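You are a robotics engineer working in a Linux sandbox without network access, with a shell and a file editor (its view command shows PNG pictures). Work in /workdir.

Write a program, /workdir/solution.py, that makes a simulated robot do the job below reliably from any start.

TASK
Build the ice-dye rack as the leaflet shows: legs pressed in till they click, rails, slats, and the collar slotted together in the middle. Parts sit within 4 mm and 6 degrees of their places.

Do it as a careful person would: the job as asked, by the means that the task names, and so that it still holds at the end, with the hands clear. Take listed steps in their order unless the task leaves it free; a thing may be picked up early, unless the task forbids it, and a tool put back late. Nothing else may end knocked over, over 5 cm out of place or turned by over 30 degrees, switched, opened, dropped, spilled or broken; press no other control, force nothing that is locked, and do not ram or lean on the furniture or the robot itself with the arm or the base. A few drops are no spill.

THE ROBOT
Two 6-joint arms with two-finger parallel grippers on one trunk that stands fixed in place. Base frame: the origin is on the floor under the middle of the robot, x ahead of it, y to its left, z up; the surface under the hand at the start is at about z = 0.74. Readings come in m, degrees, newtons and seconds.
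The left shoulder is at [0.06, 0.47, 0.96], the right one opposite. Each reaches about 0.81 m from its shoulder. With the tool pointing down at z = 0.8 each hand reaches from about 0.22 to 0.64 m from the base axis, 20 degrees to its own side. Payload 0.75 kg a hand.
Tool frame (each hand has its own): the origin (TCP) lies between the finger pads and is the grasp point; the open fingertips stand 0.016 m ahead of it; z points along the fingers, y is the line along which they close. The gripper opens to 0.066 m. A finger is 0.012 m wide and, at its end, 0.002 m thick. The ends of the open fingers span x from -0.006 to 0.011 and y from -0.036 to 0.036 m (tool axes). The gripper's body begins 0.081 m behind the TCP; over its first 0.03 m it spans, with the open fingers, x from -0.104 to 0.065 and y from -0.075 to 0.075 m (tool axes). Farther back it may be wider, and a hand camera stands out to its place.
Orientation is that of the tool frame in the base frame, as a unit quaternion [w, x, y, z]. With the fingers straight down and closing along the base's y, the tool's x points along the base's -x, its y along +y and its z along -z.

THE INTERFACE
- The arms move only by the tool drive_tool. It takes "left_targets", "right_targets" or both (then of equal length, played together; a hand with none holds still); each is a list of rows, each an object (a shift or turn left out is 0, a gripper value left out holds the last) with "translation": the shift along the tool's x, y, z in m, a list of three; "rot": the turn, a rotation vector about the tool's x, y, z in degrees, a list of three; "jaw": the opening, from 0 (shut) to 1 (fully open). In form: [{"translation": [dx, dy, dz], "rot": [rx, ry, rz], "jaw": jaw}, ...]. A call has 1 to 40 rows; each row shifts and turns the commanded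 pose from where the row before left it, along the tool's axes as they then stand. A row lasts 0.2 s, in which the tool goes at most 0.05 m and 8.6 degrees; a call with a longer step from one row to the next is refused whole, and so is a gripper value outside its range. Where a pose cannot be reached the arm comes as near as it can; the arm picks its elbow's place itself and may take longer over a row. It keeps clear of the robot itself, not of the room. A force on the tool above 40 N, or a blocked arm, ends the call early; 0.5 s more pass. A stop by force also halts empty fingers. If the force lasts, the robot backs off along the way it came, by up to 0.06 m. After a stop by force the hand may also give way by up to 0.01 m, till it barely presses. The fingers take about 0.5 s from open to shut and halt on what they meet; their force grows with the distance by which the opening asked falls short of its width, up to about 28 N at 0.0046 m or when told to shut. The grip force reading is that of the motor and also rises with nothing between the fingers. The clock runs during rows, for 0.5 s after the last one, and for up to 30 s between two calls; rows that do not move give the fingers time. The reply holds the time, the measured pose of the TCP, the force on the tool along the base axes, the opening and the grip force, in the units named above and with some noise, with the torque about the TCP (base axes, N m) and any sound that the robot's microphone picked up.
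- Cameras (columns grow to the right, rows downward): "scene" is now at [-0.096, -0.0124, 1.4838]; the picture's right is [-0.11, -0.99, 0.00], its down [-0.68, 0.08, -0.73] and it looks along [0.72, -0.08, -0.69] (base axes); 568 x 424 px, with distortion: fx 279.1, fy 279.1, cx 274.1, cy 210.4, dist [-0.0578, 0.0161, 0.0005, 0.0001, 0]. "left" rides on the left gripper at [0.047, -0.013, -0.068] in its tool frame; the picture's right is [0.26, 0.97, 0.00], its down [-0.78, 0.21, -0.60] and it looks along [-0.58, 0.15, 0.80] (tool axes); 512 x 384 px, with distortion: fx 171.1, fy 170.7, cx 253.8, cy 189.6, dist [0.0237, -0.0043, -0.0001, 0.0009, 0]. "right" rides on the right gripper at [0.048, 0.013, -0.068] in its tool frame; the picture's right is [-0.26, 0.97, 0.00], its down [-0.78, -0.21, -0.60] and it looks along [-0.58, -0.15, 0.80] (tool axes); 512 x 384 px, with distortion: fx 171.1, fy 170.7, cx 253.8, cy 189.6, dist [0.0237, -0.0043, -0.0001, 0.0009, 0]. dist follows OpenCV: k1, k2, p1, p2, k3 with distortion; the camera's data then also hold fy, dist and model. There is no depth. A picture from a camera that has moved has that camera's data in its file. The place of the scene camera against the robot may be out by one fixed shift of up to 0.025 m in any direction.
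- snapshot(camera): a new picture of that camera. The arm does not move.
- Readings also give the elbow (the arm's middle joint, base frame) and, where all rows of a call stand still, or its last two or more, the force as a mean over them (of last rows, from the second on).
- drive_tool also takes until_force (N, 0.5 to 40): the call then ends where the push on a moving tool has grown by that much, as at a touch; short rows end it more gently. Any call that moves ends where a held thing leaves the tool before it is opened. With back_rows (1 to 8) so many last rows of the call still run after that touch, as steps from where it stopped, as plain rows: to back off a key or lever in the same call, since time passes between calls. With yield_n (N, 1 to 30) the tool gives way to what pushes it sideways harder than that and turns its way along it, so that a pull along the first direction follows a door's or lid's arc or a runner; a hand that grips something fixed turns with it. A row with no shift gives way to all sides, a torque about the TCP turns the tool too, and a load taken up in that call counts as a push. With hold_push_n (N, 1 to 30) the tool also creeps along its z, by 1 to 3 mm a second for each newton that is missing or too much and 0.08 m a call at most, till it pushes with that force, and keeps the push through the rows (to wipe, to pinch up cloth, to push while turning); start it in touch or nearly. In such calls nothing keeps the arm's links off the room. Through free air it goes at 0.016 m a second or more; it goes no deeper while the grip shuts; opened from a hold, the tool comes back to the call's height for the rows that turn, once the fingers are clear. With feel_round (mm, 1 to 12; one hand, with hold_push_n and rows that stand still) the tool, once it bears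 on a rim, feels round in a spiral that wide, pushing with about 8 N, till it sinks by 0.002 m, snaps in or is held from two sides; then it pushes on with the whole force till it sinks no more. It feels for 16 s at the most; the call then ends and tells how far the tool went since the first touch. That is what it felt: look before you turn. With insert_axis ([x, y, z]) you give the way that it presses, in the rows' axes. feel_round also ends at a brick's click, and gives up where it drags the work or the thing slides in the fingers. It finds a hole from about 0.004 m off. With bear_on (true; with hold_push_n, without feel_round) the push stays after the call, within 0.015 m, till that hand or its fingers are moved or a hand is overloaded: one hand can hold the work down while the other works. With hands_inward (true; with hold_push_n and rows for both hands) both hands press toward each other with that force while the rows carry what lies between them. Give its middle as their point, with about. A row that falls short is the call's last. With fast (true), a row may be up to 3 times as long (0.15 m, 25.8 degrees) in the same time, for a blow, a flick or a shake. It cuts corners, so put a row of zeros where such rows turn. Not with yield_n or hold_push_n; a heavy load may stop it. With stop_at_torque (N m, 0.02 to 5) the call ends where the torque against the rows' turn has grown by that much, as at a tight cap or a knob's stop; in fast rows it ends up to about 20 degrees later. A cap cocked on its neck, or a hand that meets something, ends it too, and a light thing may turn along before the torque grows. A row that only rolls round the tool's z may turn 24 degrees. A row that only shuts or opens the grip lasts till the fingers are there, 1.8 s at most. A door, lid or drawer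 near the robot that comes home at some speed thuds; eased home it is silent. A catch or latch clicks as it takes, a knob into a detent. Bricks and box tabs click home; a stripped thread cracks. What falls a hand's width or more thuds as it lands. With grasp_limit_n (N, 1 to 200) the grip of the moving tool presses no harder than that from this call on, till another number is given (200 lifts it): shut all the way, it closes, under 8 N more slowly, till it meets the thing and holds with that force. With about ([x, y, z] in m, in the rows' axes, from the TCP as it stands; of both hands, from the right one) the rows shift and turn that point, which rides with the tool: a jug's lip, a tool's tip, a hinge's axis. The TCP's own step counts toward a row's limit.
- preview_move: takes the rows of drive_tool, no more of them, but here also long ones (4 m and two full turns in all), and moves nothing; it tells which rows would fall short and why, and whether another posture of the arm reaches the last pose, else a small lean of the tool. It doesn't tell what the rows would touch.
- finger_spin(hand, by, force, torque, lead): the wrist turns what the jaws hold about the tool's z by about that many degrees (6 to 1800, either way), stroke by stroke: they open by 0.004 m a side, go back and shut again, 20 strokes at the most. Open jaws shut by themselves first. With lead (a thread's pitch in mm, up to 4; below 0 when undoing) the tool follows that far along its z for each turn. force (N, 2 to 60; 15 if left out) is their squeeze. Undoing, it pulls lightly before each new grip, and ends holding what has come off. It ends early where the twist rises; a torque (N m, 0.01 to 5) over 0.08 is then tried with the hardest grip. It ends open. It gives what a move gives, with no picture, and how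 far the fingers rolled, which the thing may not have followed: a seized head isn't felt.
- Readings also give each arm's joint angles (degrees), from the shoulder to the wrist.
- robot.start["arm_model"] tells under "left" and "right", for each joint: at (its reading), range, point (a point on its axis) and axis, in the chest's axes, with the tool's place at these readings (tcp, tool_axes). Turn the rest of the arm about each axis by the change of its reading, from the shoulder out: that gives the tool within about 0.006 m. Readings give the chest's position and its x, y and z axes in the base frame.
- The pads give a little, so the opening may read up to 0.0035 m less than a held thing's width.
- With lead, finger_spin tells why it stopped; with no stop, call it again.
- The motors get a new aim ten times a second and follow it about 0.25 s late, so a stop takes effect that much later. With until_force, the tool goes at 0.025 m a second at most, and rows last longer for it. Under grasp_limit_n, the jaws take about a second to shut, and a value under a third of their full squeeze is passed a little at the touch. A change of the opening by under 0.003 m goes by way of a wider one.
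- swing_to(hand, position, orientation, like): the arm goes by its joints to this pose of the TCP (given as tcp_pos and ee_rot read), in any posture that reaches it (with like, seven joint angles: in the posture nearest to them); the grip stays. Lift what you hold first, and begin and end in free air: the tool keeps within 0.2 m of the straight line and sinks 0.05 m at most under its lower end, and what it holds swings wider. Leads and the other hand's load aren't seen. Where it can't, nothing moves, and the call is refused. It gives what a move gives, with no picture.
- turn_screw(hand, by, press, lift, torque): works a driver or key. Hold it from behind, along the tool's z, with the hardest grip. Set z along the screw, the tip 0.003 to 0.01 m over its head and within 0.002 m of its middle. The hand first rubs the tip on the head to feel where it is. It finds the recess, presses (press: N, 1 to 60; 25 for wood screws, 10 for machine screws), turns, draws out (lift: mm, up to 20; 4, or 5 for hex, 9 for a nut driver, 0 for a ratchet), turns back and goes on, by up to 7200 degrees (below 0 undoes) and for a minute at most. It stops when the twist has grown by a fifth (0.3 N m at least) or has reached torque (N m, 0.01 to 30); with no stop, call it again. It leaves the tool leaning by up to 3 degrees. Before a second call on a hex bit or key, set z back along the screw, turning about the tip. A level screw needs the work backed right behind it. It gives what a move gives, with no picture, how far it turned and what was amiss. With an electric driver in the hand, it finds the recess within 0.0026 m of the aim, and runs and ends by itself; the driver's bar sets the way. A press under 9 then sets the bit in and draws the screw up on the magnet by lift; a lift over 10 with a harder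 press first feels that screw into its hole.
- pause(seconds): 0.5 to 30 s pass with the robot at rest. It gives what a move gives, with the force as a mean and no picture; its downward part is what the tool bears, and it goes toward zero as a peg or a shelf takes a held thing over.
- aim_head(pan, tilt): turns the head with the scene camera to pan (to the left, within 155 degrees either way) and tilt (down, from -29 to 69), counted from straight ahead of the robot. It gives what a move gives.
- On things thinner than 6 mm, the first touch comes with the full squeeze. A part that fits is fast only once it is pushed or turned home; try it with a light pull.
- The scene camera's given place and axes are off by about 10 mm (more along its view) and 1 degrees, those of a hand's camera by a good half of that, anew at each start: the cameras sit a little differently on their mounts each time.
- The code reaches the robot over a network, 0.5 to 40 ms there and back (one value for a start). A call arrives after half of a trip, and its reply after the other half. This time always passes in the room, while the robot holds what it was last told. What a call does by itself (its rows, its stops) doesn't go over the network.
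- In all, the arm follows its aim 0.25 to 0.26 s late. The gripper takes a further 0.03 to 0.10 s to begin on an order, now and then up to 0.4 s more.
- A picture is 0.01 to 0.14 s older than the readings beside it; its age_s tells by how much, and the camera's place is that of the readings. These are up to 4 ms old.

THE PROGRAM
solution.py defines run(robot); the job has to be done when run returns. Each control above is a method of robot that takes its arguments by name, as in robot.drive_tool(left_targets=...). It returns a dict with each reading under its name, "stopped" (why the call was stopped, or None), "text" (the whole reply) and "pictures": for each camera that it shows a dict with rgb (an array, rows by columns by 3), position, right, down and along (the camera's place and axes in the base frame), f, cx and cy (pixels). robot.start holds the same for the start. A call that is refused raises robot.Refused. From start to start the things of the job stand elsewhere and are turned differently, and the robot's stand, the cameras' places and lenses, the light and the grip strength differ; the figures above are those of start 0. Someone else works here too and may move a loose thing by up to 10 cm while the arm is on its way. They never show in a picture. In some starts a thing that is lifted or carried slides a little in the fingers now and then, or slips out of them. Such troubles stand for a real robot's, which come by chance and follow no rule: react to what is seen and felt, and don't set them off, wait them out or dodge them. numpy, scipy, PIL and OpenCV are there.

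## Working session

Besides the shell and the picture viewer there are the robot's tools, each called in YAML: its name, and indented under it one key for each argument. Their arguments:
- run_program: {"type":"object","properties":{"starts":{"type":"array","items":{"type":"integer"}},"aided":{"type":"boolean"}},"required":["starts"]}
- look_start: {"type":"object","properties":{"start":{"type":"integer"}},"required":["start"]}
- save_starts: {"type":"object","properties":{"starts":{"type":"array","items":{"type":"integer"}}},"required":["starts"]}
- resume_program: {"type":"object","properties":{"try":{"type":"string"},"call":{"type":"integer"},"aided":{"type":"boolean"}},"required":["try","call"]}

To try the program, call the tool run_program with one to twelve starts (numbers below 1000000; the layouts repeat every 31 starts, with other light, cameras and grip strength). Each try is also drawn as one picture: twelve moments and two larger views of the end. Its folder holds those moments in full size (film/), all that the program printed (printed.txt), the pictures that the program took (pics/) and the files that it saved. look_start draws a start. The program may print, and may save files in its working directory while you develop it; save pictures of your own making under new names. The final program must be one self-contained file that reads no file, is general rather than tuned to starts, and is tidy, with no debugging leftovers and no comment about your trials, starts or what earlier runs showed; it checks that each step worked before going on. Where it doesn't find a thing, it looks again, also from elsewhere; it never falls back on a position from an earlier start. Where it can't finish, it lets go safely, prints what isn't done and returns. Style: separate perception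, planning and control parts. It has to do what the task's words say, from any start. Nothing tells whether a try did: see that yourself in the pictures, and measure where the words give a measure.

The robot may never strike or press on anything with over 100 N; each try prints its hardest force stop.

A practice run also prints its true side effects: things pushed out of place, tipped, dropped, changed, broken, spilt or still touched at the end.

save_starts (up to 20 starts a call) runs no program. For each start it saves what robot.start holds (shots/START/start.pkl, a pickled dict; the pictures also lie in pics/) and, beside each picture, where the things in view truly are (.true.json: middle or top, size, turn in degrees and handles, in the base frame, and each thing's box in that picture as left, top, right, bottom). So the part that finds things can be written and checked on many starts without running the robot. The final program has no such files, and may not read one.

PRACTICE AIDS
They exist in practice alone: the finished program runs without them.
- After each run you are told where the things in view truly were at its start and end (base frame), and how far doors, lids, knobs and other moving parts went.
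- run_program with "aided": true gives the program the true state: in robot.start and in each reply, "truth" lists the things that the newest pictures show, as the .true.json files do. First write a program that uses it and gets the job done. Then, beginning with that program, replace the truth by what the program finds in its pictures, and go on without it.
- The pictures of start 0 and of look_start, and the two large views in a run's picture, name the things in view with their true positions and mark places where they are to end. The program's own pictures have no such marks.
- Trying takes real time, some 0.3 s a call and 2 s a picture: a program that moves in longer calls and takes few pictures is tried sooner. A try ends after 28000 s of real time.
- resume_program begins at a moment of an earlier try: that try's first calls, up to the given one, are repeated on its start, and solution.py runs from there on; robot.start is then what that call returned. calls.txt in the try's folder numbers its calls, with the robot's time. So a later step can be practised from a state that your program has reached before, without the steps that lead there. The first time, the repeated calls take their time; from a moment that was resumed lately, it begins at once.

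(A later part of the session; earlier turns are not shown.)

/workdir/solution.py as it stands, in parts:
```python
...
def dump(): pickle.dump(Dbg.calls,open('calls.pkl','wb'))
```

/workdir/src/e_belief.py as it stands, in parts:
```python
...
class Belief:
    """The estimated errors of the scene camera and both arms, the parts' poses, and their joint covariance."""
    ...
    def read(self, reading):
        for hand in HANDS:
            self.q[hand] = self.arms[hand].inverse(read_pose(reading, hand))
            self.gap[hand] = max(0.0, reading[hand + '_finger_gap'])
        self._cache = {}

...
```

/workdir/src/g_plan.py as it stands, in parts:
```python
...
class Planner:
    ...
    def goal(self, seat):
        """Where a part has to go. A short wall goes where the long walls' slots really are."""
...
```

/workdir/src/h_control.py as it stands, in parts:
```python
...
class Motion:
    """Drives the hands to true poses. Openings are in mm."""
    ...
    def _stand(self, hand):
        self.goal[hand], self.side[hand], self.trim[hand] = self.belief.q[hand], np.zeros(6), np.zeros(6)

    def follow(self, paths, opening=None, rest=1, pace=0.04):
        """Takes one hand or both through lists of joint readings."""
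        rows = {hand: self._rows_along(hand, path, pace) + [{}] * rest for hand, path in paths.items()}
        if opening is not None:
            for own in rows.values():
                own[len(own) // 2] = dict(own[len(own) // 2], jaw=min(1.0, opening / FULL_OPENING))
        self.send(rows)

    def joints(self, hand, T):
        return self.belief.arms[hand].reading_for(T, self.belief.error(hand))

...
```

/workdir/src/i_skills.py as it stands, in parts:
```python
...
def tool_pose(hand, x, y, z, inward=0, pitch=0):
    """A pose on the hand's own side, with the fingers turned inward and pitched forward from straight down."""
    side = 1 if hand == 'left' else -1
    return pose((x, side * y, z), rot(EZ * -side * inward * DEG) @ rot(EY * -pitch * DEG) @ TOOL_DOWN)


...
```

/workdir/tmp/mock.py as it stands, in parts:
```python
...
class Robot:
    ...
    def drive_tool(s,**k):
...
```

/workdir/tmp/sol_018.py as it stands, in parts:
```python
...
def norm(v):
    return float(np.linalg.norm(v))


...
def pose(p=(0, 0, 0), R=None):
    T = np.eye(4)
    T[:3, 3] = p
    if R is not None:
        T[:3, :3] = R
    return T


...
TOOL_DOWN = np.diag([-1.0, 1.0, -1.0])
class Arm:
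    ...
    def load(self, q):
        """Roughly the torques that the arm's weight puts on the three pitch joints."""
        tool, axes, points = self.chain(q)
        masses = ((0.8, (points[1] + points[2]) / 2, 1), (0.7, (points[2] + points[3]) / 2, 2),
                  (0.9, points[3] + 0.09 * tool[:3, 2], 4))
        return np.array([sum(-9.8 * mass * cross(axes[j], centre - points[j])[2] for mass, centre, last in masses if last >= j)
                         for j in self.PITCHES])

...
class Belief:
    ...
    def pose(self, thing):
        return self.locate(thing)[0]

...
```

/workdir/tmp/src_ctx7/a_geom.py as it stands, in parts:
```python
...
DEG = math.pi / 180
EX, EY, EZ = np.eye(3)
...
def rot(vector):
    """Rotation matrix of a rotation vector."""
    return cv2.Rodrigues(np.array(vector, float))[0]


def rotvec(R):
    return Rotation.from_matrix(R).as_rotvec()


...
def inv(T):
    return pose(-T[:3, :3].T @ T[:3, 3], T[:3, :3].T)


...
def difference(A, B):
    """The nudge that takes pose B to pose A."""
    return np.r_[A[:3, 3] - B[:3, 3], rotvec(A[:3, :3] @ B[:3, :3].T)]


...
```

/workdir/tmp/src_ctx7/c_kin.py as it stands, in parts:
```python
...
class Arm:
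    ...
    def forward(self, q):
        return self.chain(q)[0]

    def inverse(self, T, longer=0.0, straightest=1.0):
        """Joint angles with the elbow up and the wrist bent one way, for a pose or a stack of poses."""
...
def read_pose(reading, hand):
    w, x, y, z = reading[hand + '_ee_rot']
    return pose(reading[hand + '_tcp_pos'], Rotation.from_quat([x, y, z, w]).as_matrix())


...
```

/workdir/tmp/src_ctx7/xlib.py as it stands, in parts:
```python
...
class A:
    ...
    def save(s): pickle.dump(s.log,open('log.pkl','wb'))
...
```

```bash
cd /workdir; cat src/a_geom.py src/c_kin.py src/e_belief.py
```

```text
"""Builds the ice-dye rack: legs into the pan, rails, slats, and the slotted collar.

Sections: geometry and part models, arm kinematics, perception, planning, control, the job.
Lengths are in metres, angles in radians, poses are 4x4 matrices.
"""
import collections
import contextlib
import copy
import functools
import itertools
import math
import re

import cv2
import numpy as np
from scipy.spatial import ConvexHull
from scipy.spatial.transform import Rotation

cv2.setNumThreads(1)

# ======================================================================================
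# Geometry
# ======================================================================================
MM = 0.001
DEG = math.pi / 180
EX, EY, EZ = np.eye(3)


def unit(v):
    v = np.asarray(v, float)
    return v / (np.linalg.norm(v, axis=-1, keepdims=True) + 1e-12)


def norm(v):
    return float(np.linalg.norm(v))


def cross(a, b):
    a, b = np.asarray(a), np.asarray(b)
    return np.stack([a[..., 1] * b[..., 2] - a[..., 2] * b[..., 1],
                     a[..., 2] * b[..., 0] - a[..., 0] * b[..., 2],
                     a[..., 0] * b[..., 1] - a[..., 1] * b[..., 0]], -1)


def skew(v):
    return np.array([[0, -v[2], v[1]], [v[2], 0, -v[0]], [-v[1], v[0], 0.0]])


def rot(vector):
    """Rotation matrix of a rotation vector."""
    return cv2.Rodrigues(np.array(vector, float))[0]


def rotvec(R):
    return Rotation.from_matrix(R).as_rotvec()


def turn_between(a, b):
    """The smallest rotation that takes direction a to direction b."""
    axis = cross(a, b)
    return rot(unit(axis) * math.atan2(norm(axis), float(np.dot(a, b))))


def angle_between(a, b):
    return math.atan2(norm(cross(a, b)), float(np.dot(a, b)))


def wrap(angle):
    return (angle + math.pi) % (2 * math.pi) - math.pi


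def pose(p=(0, 0, 0), R=None):
    T = np.eye(4)
    T[:3, 3] = p
    if R is not None:
        T[:3, :3] = R
    return T


def flat_pose(x, y, z, yaw):
    return pose((x, y, z), rot(EZ * yaw))


def inv(T):
    return pose(-T[:3, :3].T @ T[:3, 3], T[:3, :3].T)


def apply(T, points):
    return np.asarray(points) @ T[:3, :3].T + T[:3, 3]


def shifted(T, d):
    return pose(T[:3, 3] + d, T[:3, :3])


def nudged(T, d):
    """T shifted by d[:3] and turned about its own origin by d[3:], both in the parent's axes."""
    return pose(T[:3, 3] + d[:3], rot(d[3:]) @ T[:3, :3])


def difference(A, B):
    """The nudge that takes pose B to pose A."""
    return np.r_[A[:3, 3] - B[:3, 3], rotvec(A[:3, :3] @ B[:3, :3].T)]


def blend(A, B, share):
    return nudged(A, difference(B, A) * share)


def lever(offset):
    """Turns a nudge about one point into the same motion about a point that lies offset from it."""
    M = np.eye(6)
    M[:3, 3:] = -skew(offset)
    return M


def both(R):
    """Rotates the shift and the turn of a nudge."""
    return np.kron(np.eye(2), R)


def spread(shift, turn, R=None):
    """A nudge's covariance from standard deviations in mm and degrees along the axes R."""
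    C = np.diag(np.r_[np.ones(3) * shift * MM, np.ones(3) * turn * DEG] ** 2)
    return C if R is None else both(R) @ C @ both(R).T


def yaw_of(T):
    return math.atan2(T[1, 0], T[0, 0])


# ======================================================================================
# Arm kinematics
# ======================================================================================
HANDS = ('left', 'right')
OTHER = {'left': 'right', 'right': 'left'}
TOOL_DOWN = np.diag([-1.0, 1.0, -1.0])


class Arm:
    """One arm: waist, shoulder, elbow, forearm roll, wrist pitch, wrist roll.

    The true tool pose differs from the one read by an error vector: joint offsets, sag of the three
    pitch joints per N m, link lengths, a nudge of the base, a local remainder, and the camera's mount.
    """
    UPPER_LEAN = 11.23 * DEG
    PITCHES = [1, 2, 4]
    OFFSETS, SAG, LINKS, BASE, SLACK, MOUNT = (slice(a, b) for a, b in ((0, 6), (6, 9), (9, 12), (12, 18), (18, 24), (24, 30)))
    DOUBT = np.r_[np.full(6, 2.0 * DEG), np.array([0.1, 0.3, 0.4]) * DEG, np.full(3, 1.5 * MM),
                  np.full(3, 4.5 * MM), np.full(3, 0.3 * DEG), np.full(3, 0.45 * MM), np.full(3, 0.12 * DEG),
                  np.array([4.5, 4.5, 6.0]) * MM, np.full(3, 0.4 * DEG)]

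    def __init__(self, start, hand):
        model = start['arm_model'][hand]
        points = np.array(model['point'])
        self.shoulder = np.array(start['chest position']) + points[1] @ np.array(start['chest axes'])
        self.links = np.linalg.norm(np.diff([points[1], points[3], points[5], model['tcp']], axis=0), axis=1)
        self.limits = np.array(model['range'])[[0, 1, 3, 4, 5, 6]] * DEG
        self.mount = inv(read_pose(start, hand)) @ camera_pose(start['pictures'][hand])

    def chain(self, q, longer=0.0):
        """The tool pose, and each joint's axis and a point on it."""
        upper, fore, hand = self.links + longer
        R1 = rot(EZ * q[0])
        side = R1[:, 1]
        elbow = self.shoulder + upper * (rot(side * (q[1] + self.UPPER_LEAN)) @ EZ)
        R3 = rot(side * (q[1] + q[2])) @ R1
        wrist = elbow + fore * R3[:, 2]
        R4 = R3 @ rot(EZ * q[3])
        R5 = R4 @ rot(EY * q[4])
        tool = pose(wrist + hand * R5[:, 2], R5 @ rot(EZ * q[5]))
        axes = np.array([EZ, side, side, R3[:, 2], R4[:, 1], R5[:, 2]])
        return tool, axes, np.array([self.shoulder, self.shoulder, elbow, wrist, wrist, wrist])

    def forward(self, q):
        return self.chain(q)[0]

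    def inverse(self, T, longer=0.0, straightest=1.0):
        """Joint angles with the elbow up and the wrist bent one way, for a pose or a stack of poses."""
        upper, fore, hand = self.links + longer
        w = T[..., :3, 3] - hand * T[..., :3, 2] - self.shoulder
        waist = np.arctan2(w[..., 1], w[..., 0])
        bend = np.arccos((((w * w).sum(-1) - upper ** 2 - fore ** 2) / (2 * upper * fore)).clip(-1, straightest))
        lean = (np.arctan2(np.hypot(w[..., 0], w[..., 1]), w[..., 2])
                - np.arctan2(fore * np.sin(bend), upper + fore * np.cos(bend)))
        c, s, cp, sp = np.cos(waist), np.sin(waist), np.cos(lean + bend), np.sin(lean + bend)
        rows = np.stack([np.stack(row, -1) for row in ((c * cp, s * cp, -sp), (-s, c, 0 * c), (c * sp, s * sp, cp))], -2)
        M = rows @ T[..., :3, :3]
        return np.stack([waist, lean - self.UPPER_LEAN, bend + self.UPPER_LEAN, np.arctan2(M[..., 1, 2], M[..., 0, 2]),
                         np.arccos(M[..., 2, 2].clip(-1, 1)), np.arctan2(M[..., 2, 1], -M[..., 2, 0])], -1)

    def raised(self, q, angle):
        """The arm swung up at the shoulder; once the upper arm stands upright, at the elbow."""
        share = np.clip(q[1] + self.UPPER_LEAN - 4 * DEG, 0, angle)
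        return q - np.array([0, share, angle - share, 0, 0, 0])

    def load(self, q):
        """Roughly the torques that the arm's weight puts on the three pitch joints."""
        tool, axes, points = self.chain(q)
        masses = ((0.8, (points[1] + points[2]) / 2, 1), (0.7, (points[2] + points[3]) / 2, 2),
                  (0.9, points[3] + 0.09 * tool[:3, 2], 4))
        return np.array([sum(-9.8 * mass * cross(axes[j], centre - points[j])[2] for mass, centre, last in masses if last >= j)
                         for j in self.PITCHES])

    def true_pose(self, q, error):
        """Where the tool is when the joints read q, and how that depends on the error vector."""
        load = self.load(q)
        angles = q + error[self.OFFSETS]
        angles[self.PITCHES] += error[self.SAG] * load
        tool, axes, points = self.chain(angles, error[self.LINKS])
        J = np.zeros((6, len(error)))
        J[:, self.OFFSETS] = np.vstack([cross(axes, tool[:3, 3] - points).T, axes.T])
        J[:, self.SAG] = J[:, self.PITCHES] * load
        J[:3, self.LINKS] = np.array([unit(points[2] - points[1]), axes[3], axes[5]]).T
        J[:, self.BASE] = lever(tool[:3, 3] - self.shoulder)
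        J[:, self.SLACK] = np.eye(6)
        return nudged(self._base(error) @ tool, error[self.SLACK]), J

    def reading_for(self, T, error):
        """The joint readings at which the tool is truly at T."""
        q = self.rough_reading(nudged(T, -error[self.SLACK]), error)
        q[self.PITCHES] -= error[self.SAG] * self.load(q)
        return q

    def rough_reading(self, T, error):
        """As reading_for, for a stack of poses, leaving out the smallest terms. The elbow stays a little bent."""
        straightest = math.cos(10 * DEG + error[self.OFFSETS][2])
        return self.inverse(inv(self._base(error)) @ T, error[self.LINKS], straightest) - error[self.OFFSETS]

    def _base(self, error):
        return nudged(pose(self.shoulder), error[self.BASE]) @ pose(-self.shoulder)


def read_pose(reading, hand):
    w, x, y, z = reading[hand + '_ee_rot']
    return pose(reading[hand + '_tcp_pos'], Rotation.from_quat([x, y, z, w]).as_matrix())


def camera_pose(data):
    return pose(data['position'], Rotation.from_matrix(np.array([data['right'], data['down'], data['along']]).T).as_matrix())


# ======================================================================================
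# Perception, part 2: one Kalman filter over the cameras, the arms and the parts
# ======================================================================================
class Part:
    """A thing on the table. Its pose is kept relative to its parent: None (the room), a hand, or the pan.

    A lost part didn't show where it was expected; it stays an obstacle there until it is found or forgotten.
    One without sightings can't be tracked, only found afresh.
    """

    def __init__(self, kind, rows):
        self.kind, self.shape, self.rows = kind, SHAPES[kind], rows
        self.parent = self.local = None
        self.lost = True
        self.sightings = 0
        self.seat = None


class Belief:
    """The estimated errors of the scene camera and both arms, the parts' poses, and their joint covariance."""

    def __init__(self, start):
        self.arms = {hand: Arm(start, hand) for hand in HANDS}
        self.rows = {'scene': slice(0, 6), 'left': slice(6, 36), 'right': slice(36, 66)}
        self.errors = np.zeros(66)
        kinds = [kind for kind, count in COUNTS.items() for _ in range(count + SPARES.get(kind, 0))]
        self.parts = [Part(kind, slice(66 + 6 * i, 72 + 6 * i)) for i, kind in enumerate(kinds)]
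        self.board, self.pan = self.parts[:2]
        doubt = np.r_[np.full(3, 15 * MM), np.full(3, 1.0 * DEG), Arm.DOUBT, Arm.DOUBT, np.zeros(6 * len(kinds))]
        self.P = np.diag(doubt ** 2)
        self.q, self.gap, self.seen_at = {}, {}, {}
        self.read(start)

    def read(self, reading):
        for hand in HANDS:
            self.q[hand] = self.arms[hand].inverse(read_pose(reading, hand))
            self.gap[hand] = max(0.0, reading[hand + '_finger_gap'])
        self._cache = {}

    def error(self, hand):
        return self.errors[self.rows[hand]]

    def pose(self, thing):
        return self.locate(thing)[0]

    def locate(self, thing):
        """The pose of a hand or a part, and the Jacobian from the filter's state to its nudge."""
        if thing not in self._cache:
            T, J = np.eye(4), np.zeros((6, len(self.P)))
            if thing in HANDS:
                T, J[:, self.rows[thing]] = self.arms[thing].true_pose(self.q[thing], self.error(thing))
            elif thing is not None:
                T, J = self._child(thing.parent, thing.local, thing.rows)
            self._cache[thing] = T, J
        return self._cache[thing]

    def _child(self, parent, local, rows):
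        base, J = self.locate(parent)
        T = base @ local
        J = lever(T[:3, 3] - base[:3, 3]) @ J
        J[:, rows] += both(base[:3, :3])
        return T, J

    def camera(self, name, given):
        if name == 'scene':
            return self._child(None, nudged(given, self.errors[self.rows[name]]), self.rows[name])
        end = self.rows[name].stop
        return self._child(name, nudged(self.arms[name].mount, self.error(name)[Arm.MOUNT]), slice(end - 6, end))

    def relative(self, located, origin):
        """The pose of one located thing and the Jacobian of its nudge as seen from another."""
        (T, J), (base, J_base) = located, origin
        return T, J - lever(T[:3, 3] - base[:3, 3]) @ J_base

    def doubt(self, thing, origin):
        """The covariance of thing's pose relative to origin, in the room's axes."""
        J = self.relative(self.locate(thing), self.locate(origin))[1]
        return J @ self.P @ J.T

    def loosen(self, part, covariance):
        """Adds doubt, given in the room's axes, to a part's pose."""
        turn = both(self.pose(part.parent)[:3, :3])
        self.P[part.rows, part.rows] += turn.T @ covariance @ turn

    def wander(self, part):
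        """How far a part may have been jogged, or have slid in the fingers."""
        T = self.pose(part)
        if part.parent in HANDS:
            tool = self.pose(part.parent)
            arm = lever(T[:3, 3] - tool[:3, 3])
            return arm @ spread(np.array([5, 0.2, 5]), np.array([0.6, 7, 0.4]), tool[:3, :3]) @ arm.T
        if part is self.pan:
            return spread(np.array([8, 8, 0.1]), np.array([0.02, 0.02, 3]))
        if part.kind == 'leg':
            return spread(6, np.array([5, 5, 0.1]), T[:3, :3])
        if part.parent is None and apply(T, part.shape.corners)[:, 2].min() < BOARD_TOP + 0.012:
            return spread(np.array([7, 7, 1.5]), np.array([1.2, 1.2, 4]))
        return spread(np.array([8, 5, 3]), np.array([4, 2.5, 4]), T[:3, :3])

    def age(self, hand):
        """The arm's local error is only as well known as the posture is near that of the last picture."""
        keep = math.exp(-norm(self.q[hand] - self.seen_at.get(hand, self.q[hand])) / (30 * DEG))
        self.seen_at[hand] = self.q[hand]
        rows = np.arange(len(self.P))[self.rows[hand]][Arm.SLACK]
        self.errors[rows] *= keep
        self.P[rows] *= keep
        self.P[:, rows] *= keep
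        self.P[rows, rows] += (1 - keep ** 2 + 0.04) * Arm.DOUBT[Arm.SLACK] ** 2
        self._cache = {}

    def put(self, part, T, covariance, parent=None):
        """Starts a part afresh at a pose in its parent's frame."""
        part.parent, part.local = parent, T
        self.P[part.rows] = self.P[:, part.rows] = 0
        self.P[part.rows, part.rows] = covariance
        self._cache = {}

    def forget(self, part):
        self.put(part, None, np.zeros((6, 6)))
        part.lost, part.seat, part.sightings = True, None, 0

    def mislay(self, part):
        """The part isn't where it was taken to be. It has to be found afresh, first near that place."""
        x, y, _ = self.pose(part)[:3, 3]
        self.put(part, flat_pose(x, y, BOARD_TOP, 0), spread(20, 5))
        part.lost, part.seat, part.sightings = True, None, 0

    def drop_doubles(self):
        """Where two entries have come to mean the same part, forgets the less trusted one."""
        for part in sorted(self.loose(), key=lambda part: part.sightings):
            if any(other is not part and not other.lost and coincide(part.shape, self.pose(part), self.pose(other))
                   for other in self.of_kind(part.kind)):
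                self.forget(part)

    def attach(self, part, parent):
        """From now on the part rides with parent."""
        origin = self.locate(parent)
        T, J = self.relative(self.locate(part), origin)
        F = np.eye(len(self.P))
        F[part.rows] = both(origin[0][:3, :3]).T @ J
        self.P = F @ self.P @ F.T
        part.parent, part.local = parent, inv(origin[0]) @ T
        self._cache = {}

    def shift(self, part, T):
        """Moves a part's estimate to T and leaves its covariance."""
        part.local = inv(self.pose(part.parent)) @ T
        self._cache = {}

    def fuse(self, predict, measured, information, pull=np.zeros(6)):
        """Iterated update by a measured pose. predict() gives the expected pose and its Jacobian."""
        total = np.zeros(len(self.P))
        for _ in range(3):
            expected, H = predict()
            cross_covariance = self.P @ H.T
            gain = cross_covariance @ np.linalg.inv(np.eye(6) + information @ H @ cross_covariance)
            step = gain @ (information @ (difference(measured, expected) + H @ total) + pull) - total
            total += step
            self._correct(step)
            if np.abs(step).max() < 0.003:
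                break
        self.P -= gain @ information @ cross_covariance.T
        self.P = (self.P + self.P.T) / 2

    def _correct(self, step):
        self.errors += step[:len(self.errors)]
        for part in self.parts:
            if part.local is not None:
                part.local = nudged(part.local, step[part.rows])
        self._cache = {}

    def pin(self, thing, origin, T, information):
        """Fuses the knowledge that thing lies at T in origin's frame; information is in origin's axes."""
        def predict():
            base = self.locate(origin)
            placed, J = self.relative(self.locate(thing), base)
            return inv(base[0]) @ placed, both(base[0][:3, :3]).T @ J

        self.fuse(predict, T, information)

    def of_kind(self, kind):
        return [part for part in self.parts if part.kind == kind]

    def loose(self, kind=None):
        """The parts that lie about, neither seated nor held."""
        return [part for part in self.parts[2:] if kind in (None, part.kind)
                and not part.lost and part.seat is None and part.parent not in HANDS]

    def things(self):
        """The pan and every part that may be in the way of a hand."""
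        return [part for part in self.parts[1:] if part.local is not None and part.parent not in HANDS]

    def held(self):
        return next((part for part in self.parts if part.parent in HANDS), None)

    def can_vanish(self, part):
        """Whether a poor match may mean that the part has gone: not so with what is held, clicked in or built upon."""
        if part is self.pan:
            return not any(rail.seat and not rail.lost for rail in self.of_kind('rail'))
        return part is not self.board and part.parent not in HANDS and not (part.kind == 'leg' and part.seat)

    def missing(self):
        """The kinds of which not all parts are known."""
        return [kind for kind, count in COUNTS.items() if sum(not part.lost for part in self.of_kind(kind)) < count]
```

```bash
cd /workdir; cat src/z_debug.py; cat tmp/seg.sh tmp/sum.sh; ls runs | tail -12; tmp/seg.sh 018_start35 355 410 200
```

```text
# ---------------- debug layer (never part of the final program) ----------------
import pickle, time, os
np.set_printoptions(precision=1, suppress=True, linewidth=200)
KIND={'drip pan':'pan','notched rail':'rail','rack slat':'slat','rack leg':'leg','long collar wall':'long wall','short collar wall':'short wall'}
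class Dbg:
    f=None; n=0; b=None; depth=0; truth=None; calls=[]; t=0
def say(*a):
    if Dbg.f is None: Dbg.f=open('debug.txt','w',buffering=1)
    print('%6.1f %4.0f'%(Dbg.t,time.process_time()),' '*Dbg.depth,*a,file=Dbg.f)
def name(x):
    if isinstance(x,Part): return '%s%d'%(x.kind[:2],(x.rows.start-66)//6)
    if isinstance(x,Way):
        G=x.grasp.T; return '%s[site %s%s lean %.0f open %.0f c%.1f]'%(x.hand[0],G[:3,3]*1000,'' if x.grasp.start is G else ' askew',math.degrees(math.asin(np.clip(cross(x.grasp.approach,G[:3,2])@G[:3,1],-1,1))),x.opening,x.cost)
    if isinstance(x,Seat): return 'seat(%s %.0f %.0f)'%(x.kind,*(x.T[:2,3]*1000))
    if isinstance(x,Plan): return 'plan c%.1f %s %s%s -> %s %s'%(x.cost,name(x.part),name(x.pick),' HANDOVER' if x.taker else '',name(x.place),name(x.seat))
    if hasattr(x,"matches"): return ""
    if isinstance(x,np.ndarray): return str(x[:3,3]*1000) if x.shape==(4,4) else str(x*1000)
    if isinstance(x,(tuple,list)): return '('+' '.join(map(name,x))+')'
    if isinstance(x,float): return '%.4g'%x
    return '' if callable(x) else str(x)
def traced(cls,fn,quiet=False):
    if not hasattr(cls,fn): return
    orig=getattr(cls,fn)
    def wrapper(self,*a,**k):
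        if not quiet: say('>',fn,*[name(x) for x in a])
        Dbg.depth+=1
        try: r=orig(self,*a,**k)
        finally: Dbg.depth-=1
        if r is not None or quiet: say('<',fn,*([name(x) for x in a] if quiet else []),'=',name(r))
        return r
    setattr(cls,fn,wrapper)
for fn in 'survey search rethink inspect confirm review move deliver put_down unclick finish'.split(): traced(Builder,fn)
for fn in 'recover take hand_over drag_pan lower release let_go ease_in rake'.split(): traced(Skills,fn)
traced(Planner,'pan_place',True)
_accept=Builder.accept
def accept(self,part,seat,match):
    own=difference(self.belief.pose(part),self.belief.pose(seat.base)@seat.T); R=self.belief.pose(seat.base)[:3,:3]
    sh,tn=self.planner.off_seat(part,seat); say('ACCEPT?',name(part),R.T@own[:3]*1000,'%.1f mm %.1f deg'%(sh*1000,tn/DEG)); _accept(self,part,seat,match)
Builder.accept=accept
def _wrap_fit(fn):
    orig=getattr(Skills,fn)
    def w(self,part,seat,approach):
        r=None
        try: r=orig(self,part,seat,approach); return r
        finally: say('DESCENDED',r,'h %.1f beside %.1f'%(approach.height()*1000,approach.beside()*1000),self.motion.sounds)
    setattr(Skills,fn,w)
_wrap_fit('fit'); _wrap_fit('stand')
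_next=Builder.next_move
def next_move(self):
    if Dbg.t>CAP: say('TIME CAP'); return False
    return _next(self)
Builder.next_move=next_move
CAP=950
_bear=Motion.bear
def bear(self,hand,force,point):
    a=self.belief.pose(hand); _bear(self,hand,force,point); say('bear',force,'moved',difference(self.belief.pose(hand),a)[:3]*1000,'F',np.array(self.reply[hand+'_ft_force']))
Motion.bear=bear
_finish=Builder.finish
def finish(self):
    _finish(self); dump()
    for p in self.belief.parts:
        if p.seat: say('END',name(p),name(p.seat),(p.local-p.seat.T)[:3,3]*1000)
Builder.finish=finish
traced(Motion,'grip',True)
_init=Builder.__init__
def init(self,robot):
    _init(self,robot); Dbg.b=self; os.makedirs('looks',exist_ok=True)
    pickle.dump({k:v for k,v in robot.start.items()},open('looks/start.pkl','wb'))
Builder.__init__=init
def state(b):
    e,P,parts=b.errors.copy(),b.P.copy(),[dict(vars(p)) for p in b.parts]
    for d in parts:
        d.pop('shape'); d['parent']=b.parts.index(d['parent']) if isinstance(d['parent'],Part) else d['parent']
        d['seat']=d['seat'] and {k:v for k,v in vars(d['seat']).items() if k!='base'}
    return e,P.astype(np.float64),parts,dict(b.q),dict(b.gap),dict(b.seen_at)
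_shoot=Eyes.shoot
def shoot(self,camera):
    r=self.robot.snapshot(camera=camera); Dbg.truth=r.get('truth'); return r['pictures'][camera]
Eyes.shoot=shoot
_study=Eyes.study
def study(self,camera,data,parts,search=()):
    b=self.belief; Dbg.n+=1
    ok,png=cv2.imencode('.png',np.asarray(data['rgb'],np.uint8))
    pickle.dump((state(b),camera,dict(data,rgb=png),[b.parts.index(p) for p in parts],list(search),Dbg.truth),open('looks/%03d.pkl'%Dbg.n,'wb'))
    before={p:inv(b.pose(camera))@b.pose(p) for p in parts if p.local is not None and camera in HANDS}
    v=_study(self,camera,data,parts,search); out=[]
    for p,m in v.matches.items():
        txt='%s:%.2f/%.1f%s'%(name(p),m.score,m.seen,'' if m.good else ' LOST' if p.lost else ' bad')
        if p in before and p in parts[:2]:
            d=difference(inv(b.pose(camera))@b.pose(p),before[p]); txt+=' d%s %s'%(d[:3]*1000,d[3:]/DEG)
        out.append(txt)
    say('look',Dbg.n,camera,' '.join(out))
    return v
Eyes.study=study
_send=Motion.send
def send(self,rows):
    try: _send(self,rows)
    finally:
        rep=self.reply; Dbg.t=rep['t']
        Dbg.calls.append({k:v for k,v in rep.items() if k not in('truth','pictures','text')}|{'aim':dict(self.aim),'goal':dict(self.goal),'rows':{h:len(x) for h,x in rows.items()}})
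        if rep['stopped']: say('STOPPED',rep['stopped'])
        if rep.get('heard'): say('SOUND',repr(rep['heard']))
Motion.send=send
_steer=Motion.steer
def steer(self,hand,T,*a,**k):
    r=_steer(self,hand,T,*a,**k); d=difference(self.belief.pose(hand),T)
    say('steer z%.1f err'%(T[2,3]*1000),d[:3]*1000,d[3:]/DEG,'F',np.array(self.reply[hand+'_ft_force'])); return r
Motion.steer=steer
def dump(): pickle.dump(Dbg.calls,open('calls.pkl','wb'))
#!/bin/bash
awk -v a=$2 -v b=$3 '$1>=a && $1<=b' /workdir/runs/$1/debug.txt | sed -E 's/^ *([0-9.]+) +[0-9]+ +/\1 /; s/ +/ /g; s/\[ /[/g' | cut -c1-${4:-130}
#!/bin/bash
# short log of a run: sum.sh RUN [from_t] [to_t]
awk -v a=${2:-0} -v b=${3:-99999} '$1>=a && $1<=b' /workdir/runs/$1/debug.txt | grep -E "> move|DESC|ACCEPT|STOPPED|take = False|> (search|rethink|confirm|review|put_down|hand_over|drag_pan|recover|unclick|let_go)|'pop'|CAP" | sed -E 's/\[site[^]]*\]//g; s/ lean / /g; s/ open [0-9]+ c[0-9.]+\]//g; s/^ *([0-9]+)\.[0-9] +[0-9]+ +/\1 /; s/> move plan/MOVE/; s/DESCENDED/D/' | cut -c1-110
016_start10
016_start12
016_start14
016_start9
017_start35
017_start40
017_start41
017_start43
018_start35
018_start39
018_start43
018_start44
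355.4 steer z775.0 err [0.3 -0.1 0. ] [-0.1 -0. -0. ] F [0.8 -0.5 2.1]
356.4 < grip left 0 = 10.8
356.4 < take = True
357.9 > deliver sl12 seat(slat -36 0)
357.9 > lower sl12 l[site [-21.4 0. 13.7] lean -15 open 23 c1.0] seat(slat -36 0) [0. 0. 0. -0. -0. 0.]
360.1 STOPPED stopped in row 9 (left hand): the held thing left the tool; the commanded pose is now the measured one
360.1 > recover
362.2 < grip left 12 = 12
364.4 < grip right 77.6 = 65.6
364.4 > search
366.5 look 61 left bo0:0.88/0.3 d[-0.6 0.1 -0.1] [-0. 0. 0.] pa1:0.82/0.5 d[-1. 0.3 -0.1] [-0. 0. 0.1] ra2:0.84/0.7 ra3:0.87/0.6 sl10:0.98/0.8 sl13:0.98/1.0 sl14:0.88/0.1 le18:0.55/0.2 bad le19:0.53/0
366.5 < search = True
366.5 > review 4
369.3 look 62 left bo0:0.93/0.3 d[0.4 0.2 -0.3] [-0. -0. -0.1] pa1:0.85/0.5 d[0.2 0.2 -0.3] [-0. -0. -0.1] ra2:0.85/0.7 ra3:0.88/0.8 sl11:0.97/0.7 sl12:0.98/1.0 sl13:0.98/1.0 le20:0.79/0.3
375.0 look 63 right bo0:0.94/0.3 d[0.2 -0.1 -0.1] [0. -0. -0.] pa1:0.84/0.6 d[-0. -0.1 -0. ] [0. -0. -0.] ra2:0.84/0.6 ra3:0.89/0.8 lo4:0.95/0.5 sl11:0.70/0.7 sl12:0.93/0.9 le17:0.77/0.3 le20:0.81/0.4
375.0 > move plan c1.1 sl13 l[site [-21.7 0. 14. ] lean -15 open 34 c0.0] -> l[site [-21.7 0. 14. ] lean -15 open 23 c1.0] seat(slat -36 0)
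378.3 > take sl13 l[site [-21.7 0. 14. ] lean -15 open 34 c0.0]
380.4 look 64 left sl13:0.98/0.9 d[0.4 -0.4 -0. ] [0.1 0.1 0. ] pa1:0.69/0.1 d[0.4 -0.3 -0.8] [0.1 0.1 -0. ] sl10:0.98/0.8 sl12:0.98/0.6 le20:0.75/0.1
381.8 look 65 left sl13:0.91/0.9 d[0.2 0.2 0.1] [0.1 0. 0. ] pa1:0.94/0.1 d[0.4 0.4 -0.1] [0. 0. 0.] sl12:0.98/0.5 sl10:0.98/0.7
382.6 steer z800.9 err [2.8 -1.3 10.1] [-1.1 -1.2 -0.3] F [0.8 -0.7 2.1]
383.3 steer z800.9 err [1.6 -1.8 8.9] [-1. -1.2 -0.2] F [0.1 -0.1 2.3]
384.0 steer z799.9 err [0.3 -0.6 7.8] [-0.5 -0.6 -0.1] F [-6.4 3. 0.5]
384.7 steer z797.7 err [0.6 -0.8 9.1] [-0.5 -0.4 -0.1] F [-4.1 1.2 1.9]
385.5 steer z796.8 err [1.1 -0.8 8.9] [-0.5 -0.6 0.1] F [-4.7 3.2 1.7]
386.2 steer z795.7 err [2.3 -2.2 9.9] [-0.6 -0.9 0.1] F [-5.2 3.7 1.7]
386.9 steer z795.6 err [2.5 -2.3 10.1] [-0.6 -0.9 0.1] F [-5.6 2.6 0.7]
387.6 steer z795.6 err [2.6 -2.4 10.1] [-0.6 -0.9 0.1] F [-3.7 2.1 1.4]
388.3 steer z795.6 err [2.9 -2.8 10.3] [-0.7 -1. 0.1] F [-1.3 2. 2. ]
389.0 steer z795.6 err [2.9 -2.8 10.2] [-0.7 -1. 0.1] F [-1.5 0.9 1.3]
389.8 steer z795.6 err [3.5 -3.2 10.2] [-0.8 -1.3 -0. ] F [0. 0. 1.8]
390.5 steer z795.6 err [3.5 -2.9 10. ] [-0.7 -1.3 -0. ] F [0.7 0. 1.4]
391.2 steer z795.6 err [2. -2. 9.3] [-0.4 -0.8 -0.2] F [-4.6 1.9 1.1]
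391.9 steer z795.6 err [1.9 -1.8 9.2] [-0.5 -0.8 -0.1] F [-4.4 1.9 0.9]
392.6 steer z795.6 err [2. -1.8 9.2] [-0.5 -0.8 -0.1] F [-4.5 2.1 2.1]
393.4 steer z795.6 err [2.3 -0.8 9.1] [-0.5 -0.8 -0.1] F [-2.9 1.5 1. ]
394.1 steer z795.6 err [3.4 -1.2 9.2] [-0.6 -0.9 0.1] F [1. -0.7 2.8]
394.8 steer z795.6 err [3.2 -1. 8.3] [-0.6 -0.9 0.2] F [2.5 -1.4 2.1]
395.5 steer z794.9 err [3.2 -0.6 8.9] [-0.5 -0.9 0.4] F [-1.6 1.6 1.3]
396.2 steer z794.8 err [3.1 -0.5 8.8] [-0.5 -0.9 0.4] F [0. -0.3 1.1]
396.9 steer z794.6 err [2.8 -0.9 8.8] [-0.4 -0.9 0.3] F [0.4 -0.3 1.3]
397.7 steer z794.5 err [2.4 -1.1 8.7] [-0.4 -0.9 0.3] F [0.2 -0.8 1.3]
398.6 steer z794.2 err [1.7 -1.3 8.5] [-0.3 -0.8 -0.1] F [2.1 -0.7 1.3]
399.3 steer z793.7 err [1.3 -1.6 8.6] [-0.6 -0.8 -0.2] F [0.9 -2.2 1.8]
400.0 steer z793.3 err [1.3 -2.1 8.9] [-0.5 -0.8 -0.3] F [-2.1 0. 1.4]
400.7 steer z793.2 err [1.2 -2.1 8.9] [-0.5 -0.8 -0.4] F [-2.8 1.4 1.3]
401.5 steer z793.1 err [1.3 -2.2 9. ] [-0.7 -0.8 -0.2] F [-2.5 2.7 1.8]
402.2 steer z793.1 err [1.5 -2.1 9. ] [-0.6 -0.8 0. ] F [-3. 1.2 1.5]
403.5 < take = False
403.5 < move = True
403.5 > move plan c1.1 sl10 l[site [-21.7 0. 14. ] lean -15 open 34 c0.0] -> l[site [-21.7 0. 14. ] lean -15 open 23 c1.0] seat(slat -36 0)
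403.5 > take sl10 l[site [-21.7 0. 14. ] lean -15 open 34 c0.0]
405.4 look 66 left sl10:0.98/0.9 d[-0.2 0.4 -0. ] [-0.1 -0. 0. ] sl14:0.99/1.0 sl13:0.98/0.6 sl12:0.98/0.6
406.8 look 67 left sl10:0.95/0.9 d[0.2 -0.2 -0.1] [0. 0. 0.1] sl14:0.95/0.7 sl13:0.98/0.6 sl12:0.97/0.4
407.6 steer z801.3 err [2.1 0.2 7.3] [-1.1 -1. -0.1] F [-3.1 0.8 1.4]
408.4 steer z798.6 err [-0.1 -0.9 4.5] [-0.9 -0.2 -0.2] F [-5.2 2.2 1.3]
409.1 steer z793.2 err [-1.1 -1.7 4.4] [-0.7 0.3 -0. ] F [-5.1 0.3 2.3]
409.8 steer z789.3 err [0.6 -3.1 5.7] [-0.9 -0.2 0.1] F [-3.4 1.9 3.2]
```

```bash
cd /workdir; cp solution.py tmp/sol_018.py; cp -r src tmp/src_ctx8; cat mk.sh; cat > tmp/x_explore.py <<'EOF'

def quat(T):
    x,y,z,w=Rotation.from_matrix(T[:3,:3]).as_quat(); return [w,x,y,z]
def run(robot):
    np.set_printoptions(precision=2, suppress=True, linewidth=200)
    b=Belief(robot.start); m=Motion(robot,b)
    r=robot.preview_move(left_targets=[{}]); print('PREVIEW0',r['text'], list(r.keys()))
    r=robot.preview_move(left_targets=[{'translation':[0,0,0.1]}]); print('PREVIEW1',r['text'])
    r=robot.preview_move(left_targets=[{'translation':[-0.9,0,0.0]}]); print('PREVIEW2',r['text'])
    T=tool_pose('left',0.40,0.25,0.95,10,10)
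    t0=robot.drive_tool(left_targets=[{}])['t']
    r=robot.swing_to(hand='left',position=T[:3,3].tolist(),orientation=quat(T)); print('SWING',r['t']-t0,r['text'])
    print('diff',difference(read_pose(r,'left'),T)*[1000,1000,1000,57.3,57.3,57.3])
    r=robot.preview_move(left_targets=[{'translation':[-0.9,0,0.0]}]); print('PREVIEW3',r['text'])
    for k in range(3):
        t0=r.get('t',0)
        r=robot.drive_tool(left_targets=[{}]); print('rest',r['t'],difference(read_pose(r,'left'),T)*[1000,1000,1000,57.3,57.3,57.3])
    t0=r['t']
    r=robot.swing_to(hand='left',position=T[:3,3].tolist(),orientation=quat(T)); print('SWING same',r['t']-t0,r['stopped'])
    print('diff',difference(read_pose(r,'left'),T)*[1000,1000,1000,57.3,57.3,57.3])
    m.aim['left']=T.copy(); b.read(r); m._stand('left')
    for P in [(0.5,0.25,0.85,0,0),(0.35,0.4,0.95,0,0),(0.5,0.0,0.9,30,20),(0.40,0.25,0.95,10,10)]:
        m.follow({'left':[m.joints('left',tool_pose('left',*P))]},rest=2)
        print('after',P,(m.goal['left']-b.q['left'])/DEG,difference(m.aim['left'],read_pose(m.reply,'left'))*[1000,1000,1000,57.3,57.3,57.3])
    # low pose
    T=tool_pose('left',0.30,0.42,0.80,0,0)
    for z in (0.86,0.82,0.80):
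        T[2,3]=z; t0=r['t']
        try:
            r=robot.swing_to(hand='left',position=T[:3,3].tolist(),orientation=quat(T),like=r['left_joint angles']); print('SWING low',z,r['t']-t0,r['stopped'],difference(read_pose(r,'left'),T)*[1000,1000,1000,57.3,57.3,57.3])
        except robot.Refused as e: print('refused',z,e)
EOF
cat src/a_geom.py src/b_shapes.py src/c_kin.py src/d_view.py src/e_belief.py src/f_sight.py src/g_plan.py src/h_control.py src/i_skills.py tmp/x_explore.py > solution.py; python3 -c "import ast;ast.parse(open('solution.py').read())"
```

```text
#!/bin/bash
# usage: mk.sh [extra files...]  -> solution.py
cat src/[a-w]_*.py "$@" > solution.py && python3 -c "import ast;ast.parse(open('solution.py').read())"
```

run_program:
  starts: [39]
  aided: true

```text
start 39: the program ran to its end; ended at 19 s after 17 calls; force stops 0; side effects: none; picture: runs/019_start39/film.png
truly, at the start (base frame, m): drip pan middle [0.477, -0.035, 0.761], turned -90.0 degrees; notched rail middle [0.341, 0.303, 0.76], turned -95.0 degrees; notched rail middle [0.303, -0.029, 0.76], turned 76.0 degrees; rack slat middle [0.573, 0.345, 0.761], turned 91.0 degrees; rack slat middle [0.507, 0.29, 0.761], turned -90.0 degrees; rack slat middle [0.507, 0.245, 0.761], turned -90.0 degrees; rack slat middle [0.507, 0.2, 0.761], turned -90.0 degrees; rack slat middle [0.361, 0.151, 0.758], turned 83.0 degrees; long collar wall middle [0.265, -0.292, 0.76], turned -88.0 degrees; short collar wall middle [0.652, -0.278, 0.766], turned -167.0 degrees; long collar wall middle [0.379, -0.295, 0.769], turned -67.0 degrees; short collar wall middle [0.45, -0.462, 0.767], turned 69.0 degrees; rack leg middle [0.299, -0.398, 0.781], turned 160.0 degrees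; rack leg middle [0.61, -0.215, 0.781], turned -160.0 degrees; rack leg middle [0.611, -0.391, 0.781], turned -116.0 degrees; rack leg middle [0.5, -0.481, 0.749], turned -1.0 degrees
truly, at the end (base frame, m): drip pan middle [0.477, -0.035, 0.761], turned -90.0 degrees; notched rail middle [0.341, 0.303, 0.76], turned -95.0 degrees; notched rail middle [0.303, -0.029, 0.76], turned 76.0 degrees; rack slat middle [0.573, 0.345, 0.761], turned 91.0 degrees; rack slat middle [0.507, 0.29, 0.761], turned -90.0 degrees; rack slat middle [0.507, 0.245, 0.761], turned -90.0 degrees; rack slat middle [0.507, 0.2, 0.761], turned -90.0 degrees; rack slat middle [0.361, 0.151, 0.758], turned 83.0 degrees; long collar wall middle [0.265, -0.292, 0.76], turned -88.0 degrees; short collar wall middle [0.652, -0.278, 0.766], turned -167.0 degrees; long collar wall middle [0.379, -0.295, 0.769], turned -67.0 degrees; short collar wall middle [0.45, -0.462, 0.767], turned 69.0 degrees; rack leg middle [0.299, -0.398, 0.781], turned 160.0 degrees; rack leg middle [0.61, -0.215, 0.781], turned -160.0 degrees; rack leg middle [0.611, -0.391, 0.781], turned -116.0 degrees; rack leg middle [0.5, -0.481, 0.749], turned -1.0 degrees
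PREVIEW0 every row is in reach ['stopped', 'text', 'every row is in reach', 'truth', 'pictures']
PREVIEW1 every row is in reach
PREVIEW2 left hand would fall short: row 1 (row 1: the arm is stretched; short by 0.833 m and 0.0 degrees; no clear posture reaches the last pose from here)
SWING 1.7 t: 3.0
left_tcp_pos: [0.3985, 0.2494, 0.936]
left_ee_rot: [0.068, 0.086, 0.994, 0.003]
left_ft_force: [5.6, -3.1, 0.1]
left_ft_torque: [0.09, 0.14, 0.02]
left_finger_gap: 0.066
left_finger_force: 0.1
left_joint angles: [35.2, 8.6, 0.0, 103.7, -4.8, 61.2, 27.3]
left_elbow: [0.1451, 0.4101, 1.2478]
right_tcp_pos: [0.3891, -0.2318, 1.0181]
right_ee_rot: [-0.003, -0.001, 1.0, -0.005]
right_ft_force: [-0.6, -0.9, -0.6]
right_ft_torque: [0.09, -0.04, 0.03]
right_finger_gap: 0.066
right_finger_force: 0.0
right_joint angles: [36.0, 9.8, 0.0, 85.5, -0.2, 85.3, 35.8]
right_elbow: [0.149, -0.4059, 1.2459]
chest position: [0.0, 0.0001, 0.9601]
chest axes: [[1.0, 0.0, 0.0], [0.0, 1.0, 0.0], [0.0, 0.0, 1.0]]
head pan, tilt: [-0.8, 43.6]
diff [ -1.5   -0.6  -14.     1.39   2.05   0.2 ]
PREVIEW3 left hand would fall short: row 1 (row 1: the arm is stretched; short by 0.695 m and 0.0 degrees; no clear posture reaches the last pose from here)
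rest 3.7 [ -1.9   -0.1  -14.3    1.39   2.05   0.2 ]
rest 4.5 [ -1.9    0.   -14.3    1.39   2.05   0.2 ]
rest 5.2 [ -2.     0.   -14.3    1.39   2.05   0.2 ]
SWING same 0.7000000000000002 None
diff [ -2.     0.1  -14.2    1.39   2.05   0.2 ]
after (0.5, 0.25, 0.85, 0, 0) [ 0.04 -0.98 -0.08  0.06 -0.06 -0.1 ] [ 3.19 -0.16  6.56 -0.49 -0.74  0.17]
after (0.35, 0.4, 0.95, 0, 0) [-0.12 -0.03 -0.23  0.21 -0.04 -0.32] [-1.07  0.53  7.91 -0.31 -1.43  0.16]
after (0.5, 0.0, 0.9, 30, 20) [-0.04 -0.07 -1.96 -0.02  0.52  0.29] [ 2.13 -4.82  9.65 -0.82 -0.96 -0.23]
after (0.4, 0.25, 0.95, 10, 10) [-0.1  -0.42 -0.53  0.22  0.29 -0.39] [ 0.9   0.   15.34 -1.32 -1.82  0.59]
SWING low 0.86 11.200000000000001 None [-2.1  -0.5  -5.7   0.57  1.49 -0.34]
SWING low 0.82 1.0 None [ 0.2  -0.3   1.4   0.23  0.   -0.34]
SWING low 0.8 0.7999999999999972 None [ 0.1  -0.5   1.1   0.23  0.   -0.34]
```

```bash
cd /workdir; ls runs/019_start39 runs/018_start39/looks | head -20; cat > tmp/q1.py <<'EOF'
import pickle,sys
exec(open('tmp/sol_018.py').read().split('# ---------------- debug layer')[0])
np.set_printoptions(precision=4,suppress=True)
st=pickle.load(open('runs/018_start39/looks/start.pkl','rb'))
b=Belief(st); arm=b.arms['left']
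def short(T,t):
    E=T@pose(t); w=E[:3,3]-arm.links[2]*E[:3,2]-arm.shoulder
    return norm(w)-arm.links[0]-arm.links[1]
T0=read_pose(st,'left'); print(short(T0,[-0.9,0,0])); T0[:3,:3]=TOOL_DOWN; print(short(T0,[-0.9,0,0]),'obs .833')
T=tool_pose('left',0.40,0.25,0.95,10,10); print(short(T,[-0.9,0,0]),'obs .695')
M=pose([0.3985, 0.2494, 0.936],Rotation.from_quat([0.086, 0.994, 0.003,0.068]).as_matrix()); print(short(M,[-0.9,0,0]))
print(st['text'][:1500])
EOF
python3 tmp/q1.py
```

```text
runs/018_start39/looks:
001.pkl
002.pkl
003.pkl
004.pkl
005.pkl
006.pkl
007.pkl
008.pkl
009.pkl
010.pkl
011.pkl
012.pkl
013.pkl
014.pkl
015.pkl
016.pkl
017.pkl
018.pkl
019.pkl
0.680515941535043
0.6792936903160793 obs .833
0.6756517620881795 obs .695
0.6756257874881517
t: 0.0
left_tcp_pos: [0.3492, 0.0577, 1.02]
left_ee_rot: [-0.004, 0.001, 1.0, 0.005]
left_ft_force: [0.5, 0.0, -0.6]
left_ft_torque: [0.01, 0.02, 0.0]
left_finger_gap: 0.066
left_finger_force: 0.1
left_joint angles: [54.9, 31.7, 0.0, 51.4, 0.1, 97.7, 54.8]
left_elbow: [0.18, 0.2991, 1.1839]
right_tcp_pos: [0.3891, -0.2318, 1.0181]
right_ee_rot: [-0.003, -0.001, 1.0, -0.004]
right_ft_force: [-0.3, -0.3, 0.6]
right_ft_torque: [-0.02, 0.04, -0.02]
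right_finger_gap: 0.066
right_finger_force: 0.1
right_joint angles: [35.9, 9.8, 0.0, 85.5, -0.1, 85.3, 35.8]
right_elbow: [0.149, -0.4059, 1.2459]
chest position: [0.0, 0.0001, 0.9601]
chest axes: [[1.0, 0.0, 0.0], [0.0, 1.0, 0.0], [0.0, 0.0, 1.0]]
head pan, tilt: [-0.8, 43.6]
```

```bash
cd /workdir; ls runs/018_start39 runs/018_start39/film; python3 -c "
from PIL import Image
im=Image.open('runs/018_start39/film.png'); print(im.size)
import glob
fs=sorted(glob.glob('runs/018_start39/film/*')); a=Image.open(fs[5]); print(a.size); a.thumbnail((900,700)); a.save('tmp/a.png')"
```

```text
runs/018_start39:
calls.pkl
calls.txt
debug.txt
film
film.png
looks
pics
printed.txt
solution.py

runs/018_start39/film:
00_0s.png
01_40s.png
02_72s.png
03_118s.png
04_167s.png
05_235s.png
06_327s.png
07_448s.png
08_588s.png
09_723s.png
10_852s.png
11_959s.png
(1280, 1000)
(640, 400)
```

View /workdir/tmp/a.png

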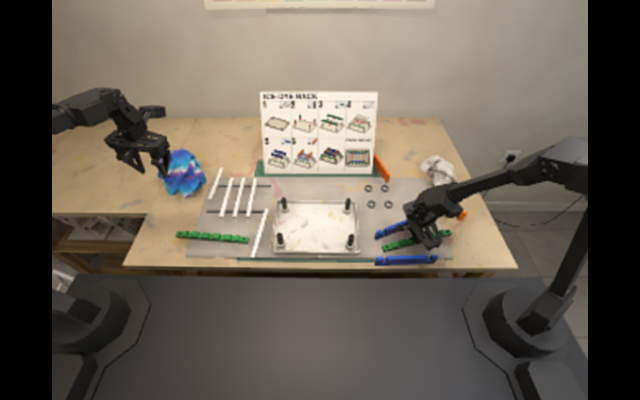

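```bash
cd /workdir; cat > tmp/x_explore.py <<'EOF'

import pickle
def quat(T):
    x,y,z,w=Rotation.from_matrix(T[:3,:3]).as_quat(); return [w,x,y,z]
def row(A,B):
    s=inv(A)@B; return {'translation':s[:3,3].tolist(),'rot':(rotvec(s[:3,:3])/DEG).tolist()}
def run(robot):
    np.set_printoptions(precision=2, suppress=True, linewidth=200)
    b=Belief(robot.start); m=Motion(robot,b)
    seq=[(0.5,0.25,0.85,0,0),(0.35,0.4,0.95,0,0),(0.5,0.0,0.9,30,20)]
    T=tool_pose('left',0.40,0.25,0.95,10,10)
    for k in range(3):
        m.follow({'left':[m.joints('left',T)]},rest=2)
        if k==1:
            robot.drive_tool(left_targets=[{'translation':[0.01,0.01,0],'rot':[2,2,0]}])
            r=robot.swing_to(hand='left',position=m.aim['left'][:3,3].tolist(),orientation=quat(m.aim['left']))
        for P in seq:
            m.follow({'left':[m.joints('left',tool_pose('left',*P))]},rest=2)
            print(k,(m.goal['left']-b.q['left'])/DEG)
    m.follow({'left':[m.joints('left',tool_pose('left',0.42,0.3,0.98,0,0))],'right':[m.joints('right',tool_pose('right',0.40,0.5,1.0,0,0))]},rest=2)
    rng=np.random.default_rng(0); out=[]; arm=b.arms['left']
    while len(out)<260:
        y,z=rng.uniform(-0.1,0.6),rng.uniform(0.75,0.9)
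        R=rot(EZ*rng.uniform(-110,60)*DEG)@rot(EY*-rng.uniform(0,70)*DEG)@rot(EZ*rng.uniform(-180,180)*DEG)@TOOL_DOWN
        Ts=[pose((x,y,z),R) for x in np.arange(0.46,0.1,-0.01)]
        qs=np.array([arm.inverse(t) for t in Ts[:15]])
        if not (((qs>arm.limits[:,0]+8*DEG)&(qs<arm.limits[:,1]-8*DEG)).all() and (qs[:,4]>15*DEG).all() and (qs[:,2]>30*DEG).all()): continue
        q0=arm.inverse(m.aim['left']); way=[m.aim['left']]+[arm.forward(q) for q in np.linspace(q0,qs[0],5)[1:-1]]+Ts
        try: r=robot.preview_move(left_targets=[row(A,B) for A,B in zip(way,way[1:])])
        except robot.Refused as e: out.append((way,'REFUSED '+str(e))); continue
        out.append((way,r['text']))
    pickle.dump((out,{k:v for k,v in robot.start.items() if k!='truth'}),open('body.pkl','wb'))
    for w,t in out[:3]: print(t[:300])
EOF
cat src/a_geom.py src/b_shapes.py src/c_kin.py src/d_view.py src/e_belief.py src/f_sight.py src/g_plan.py src/h_control.py src/i_skills.py tmp/x_explore.py > solution.py; python3 -c "import ast;ast.parse(open('solution.py').read())"
```

```text
(no output)
```

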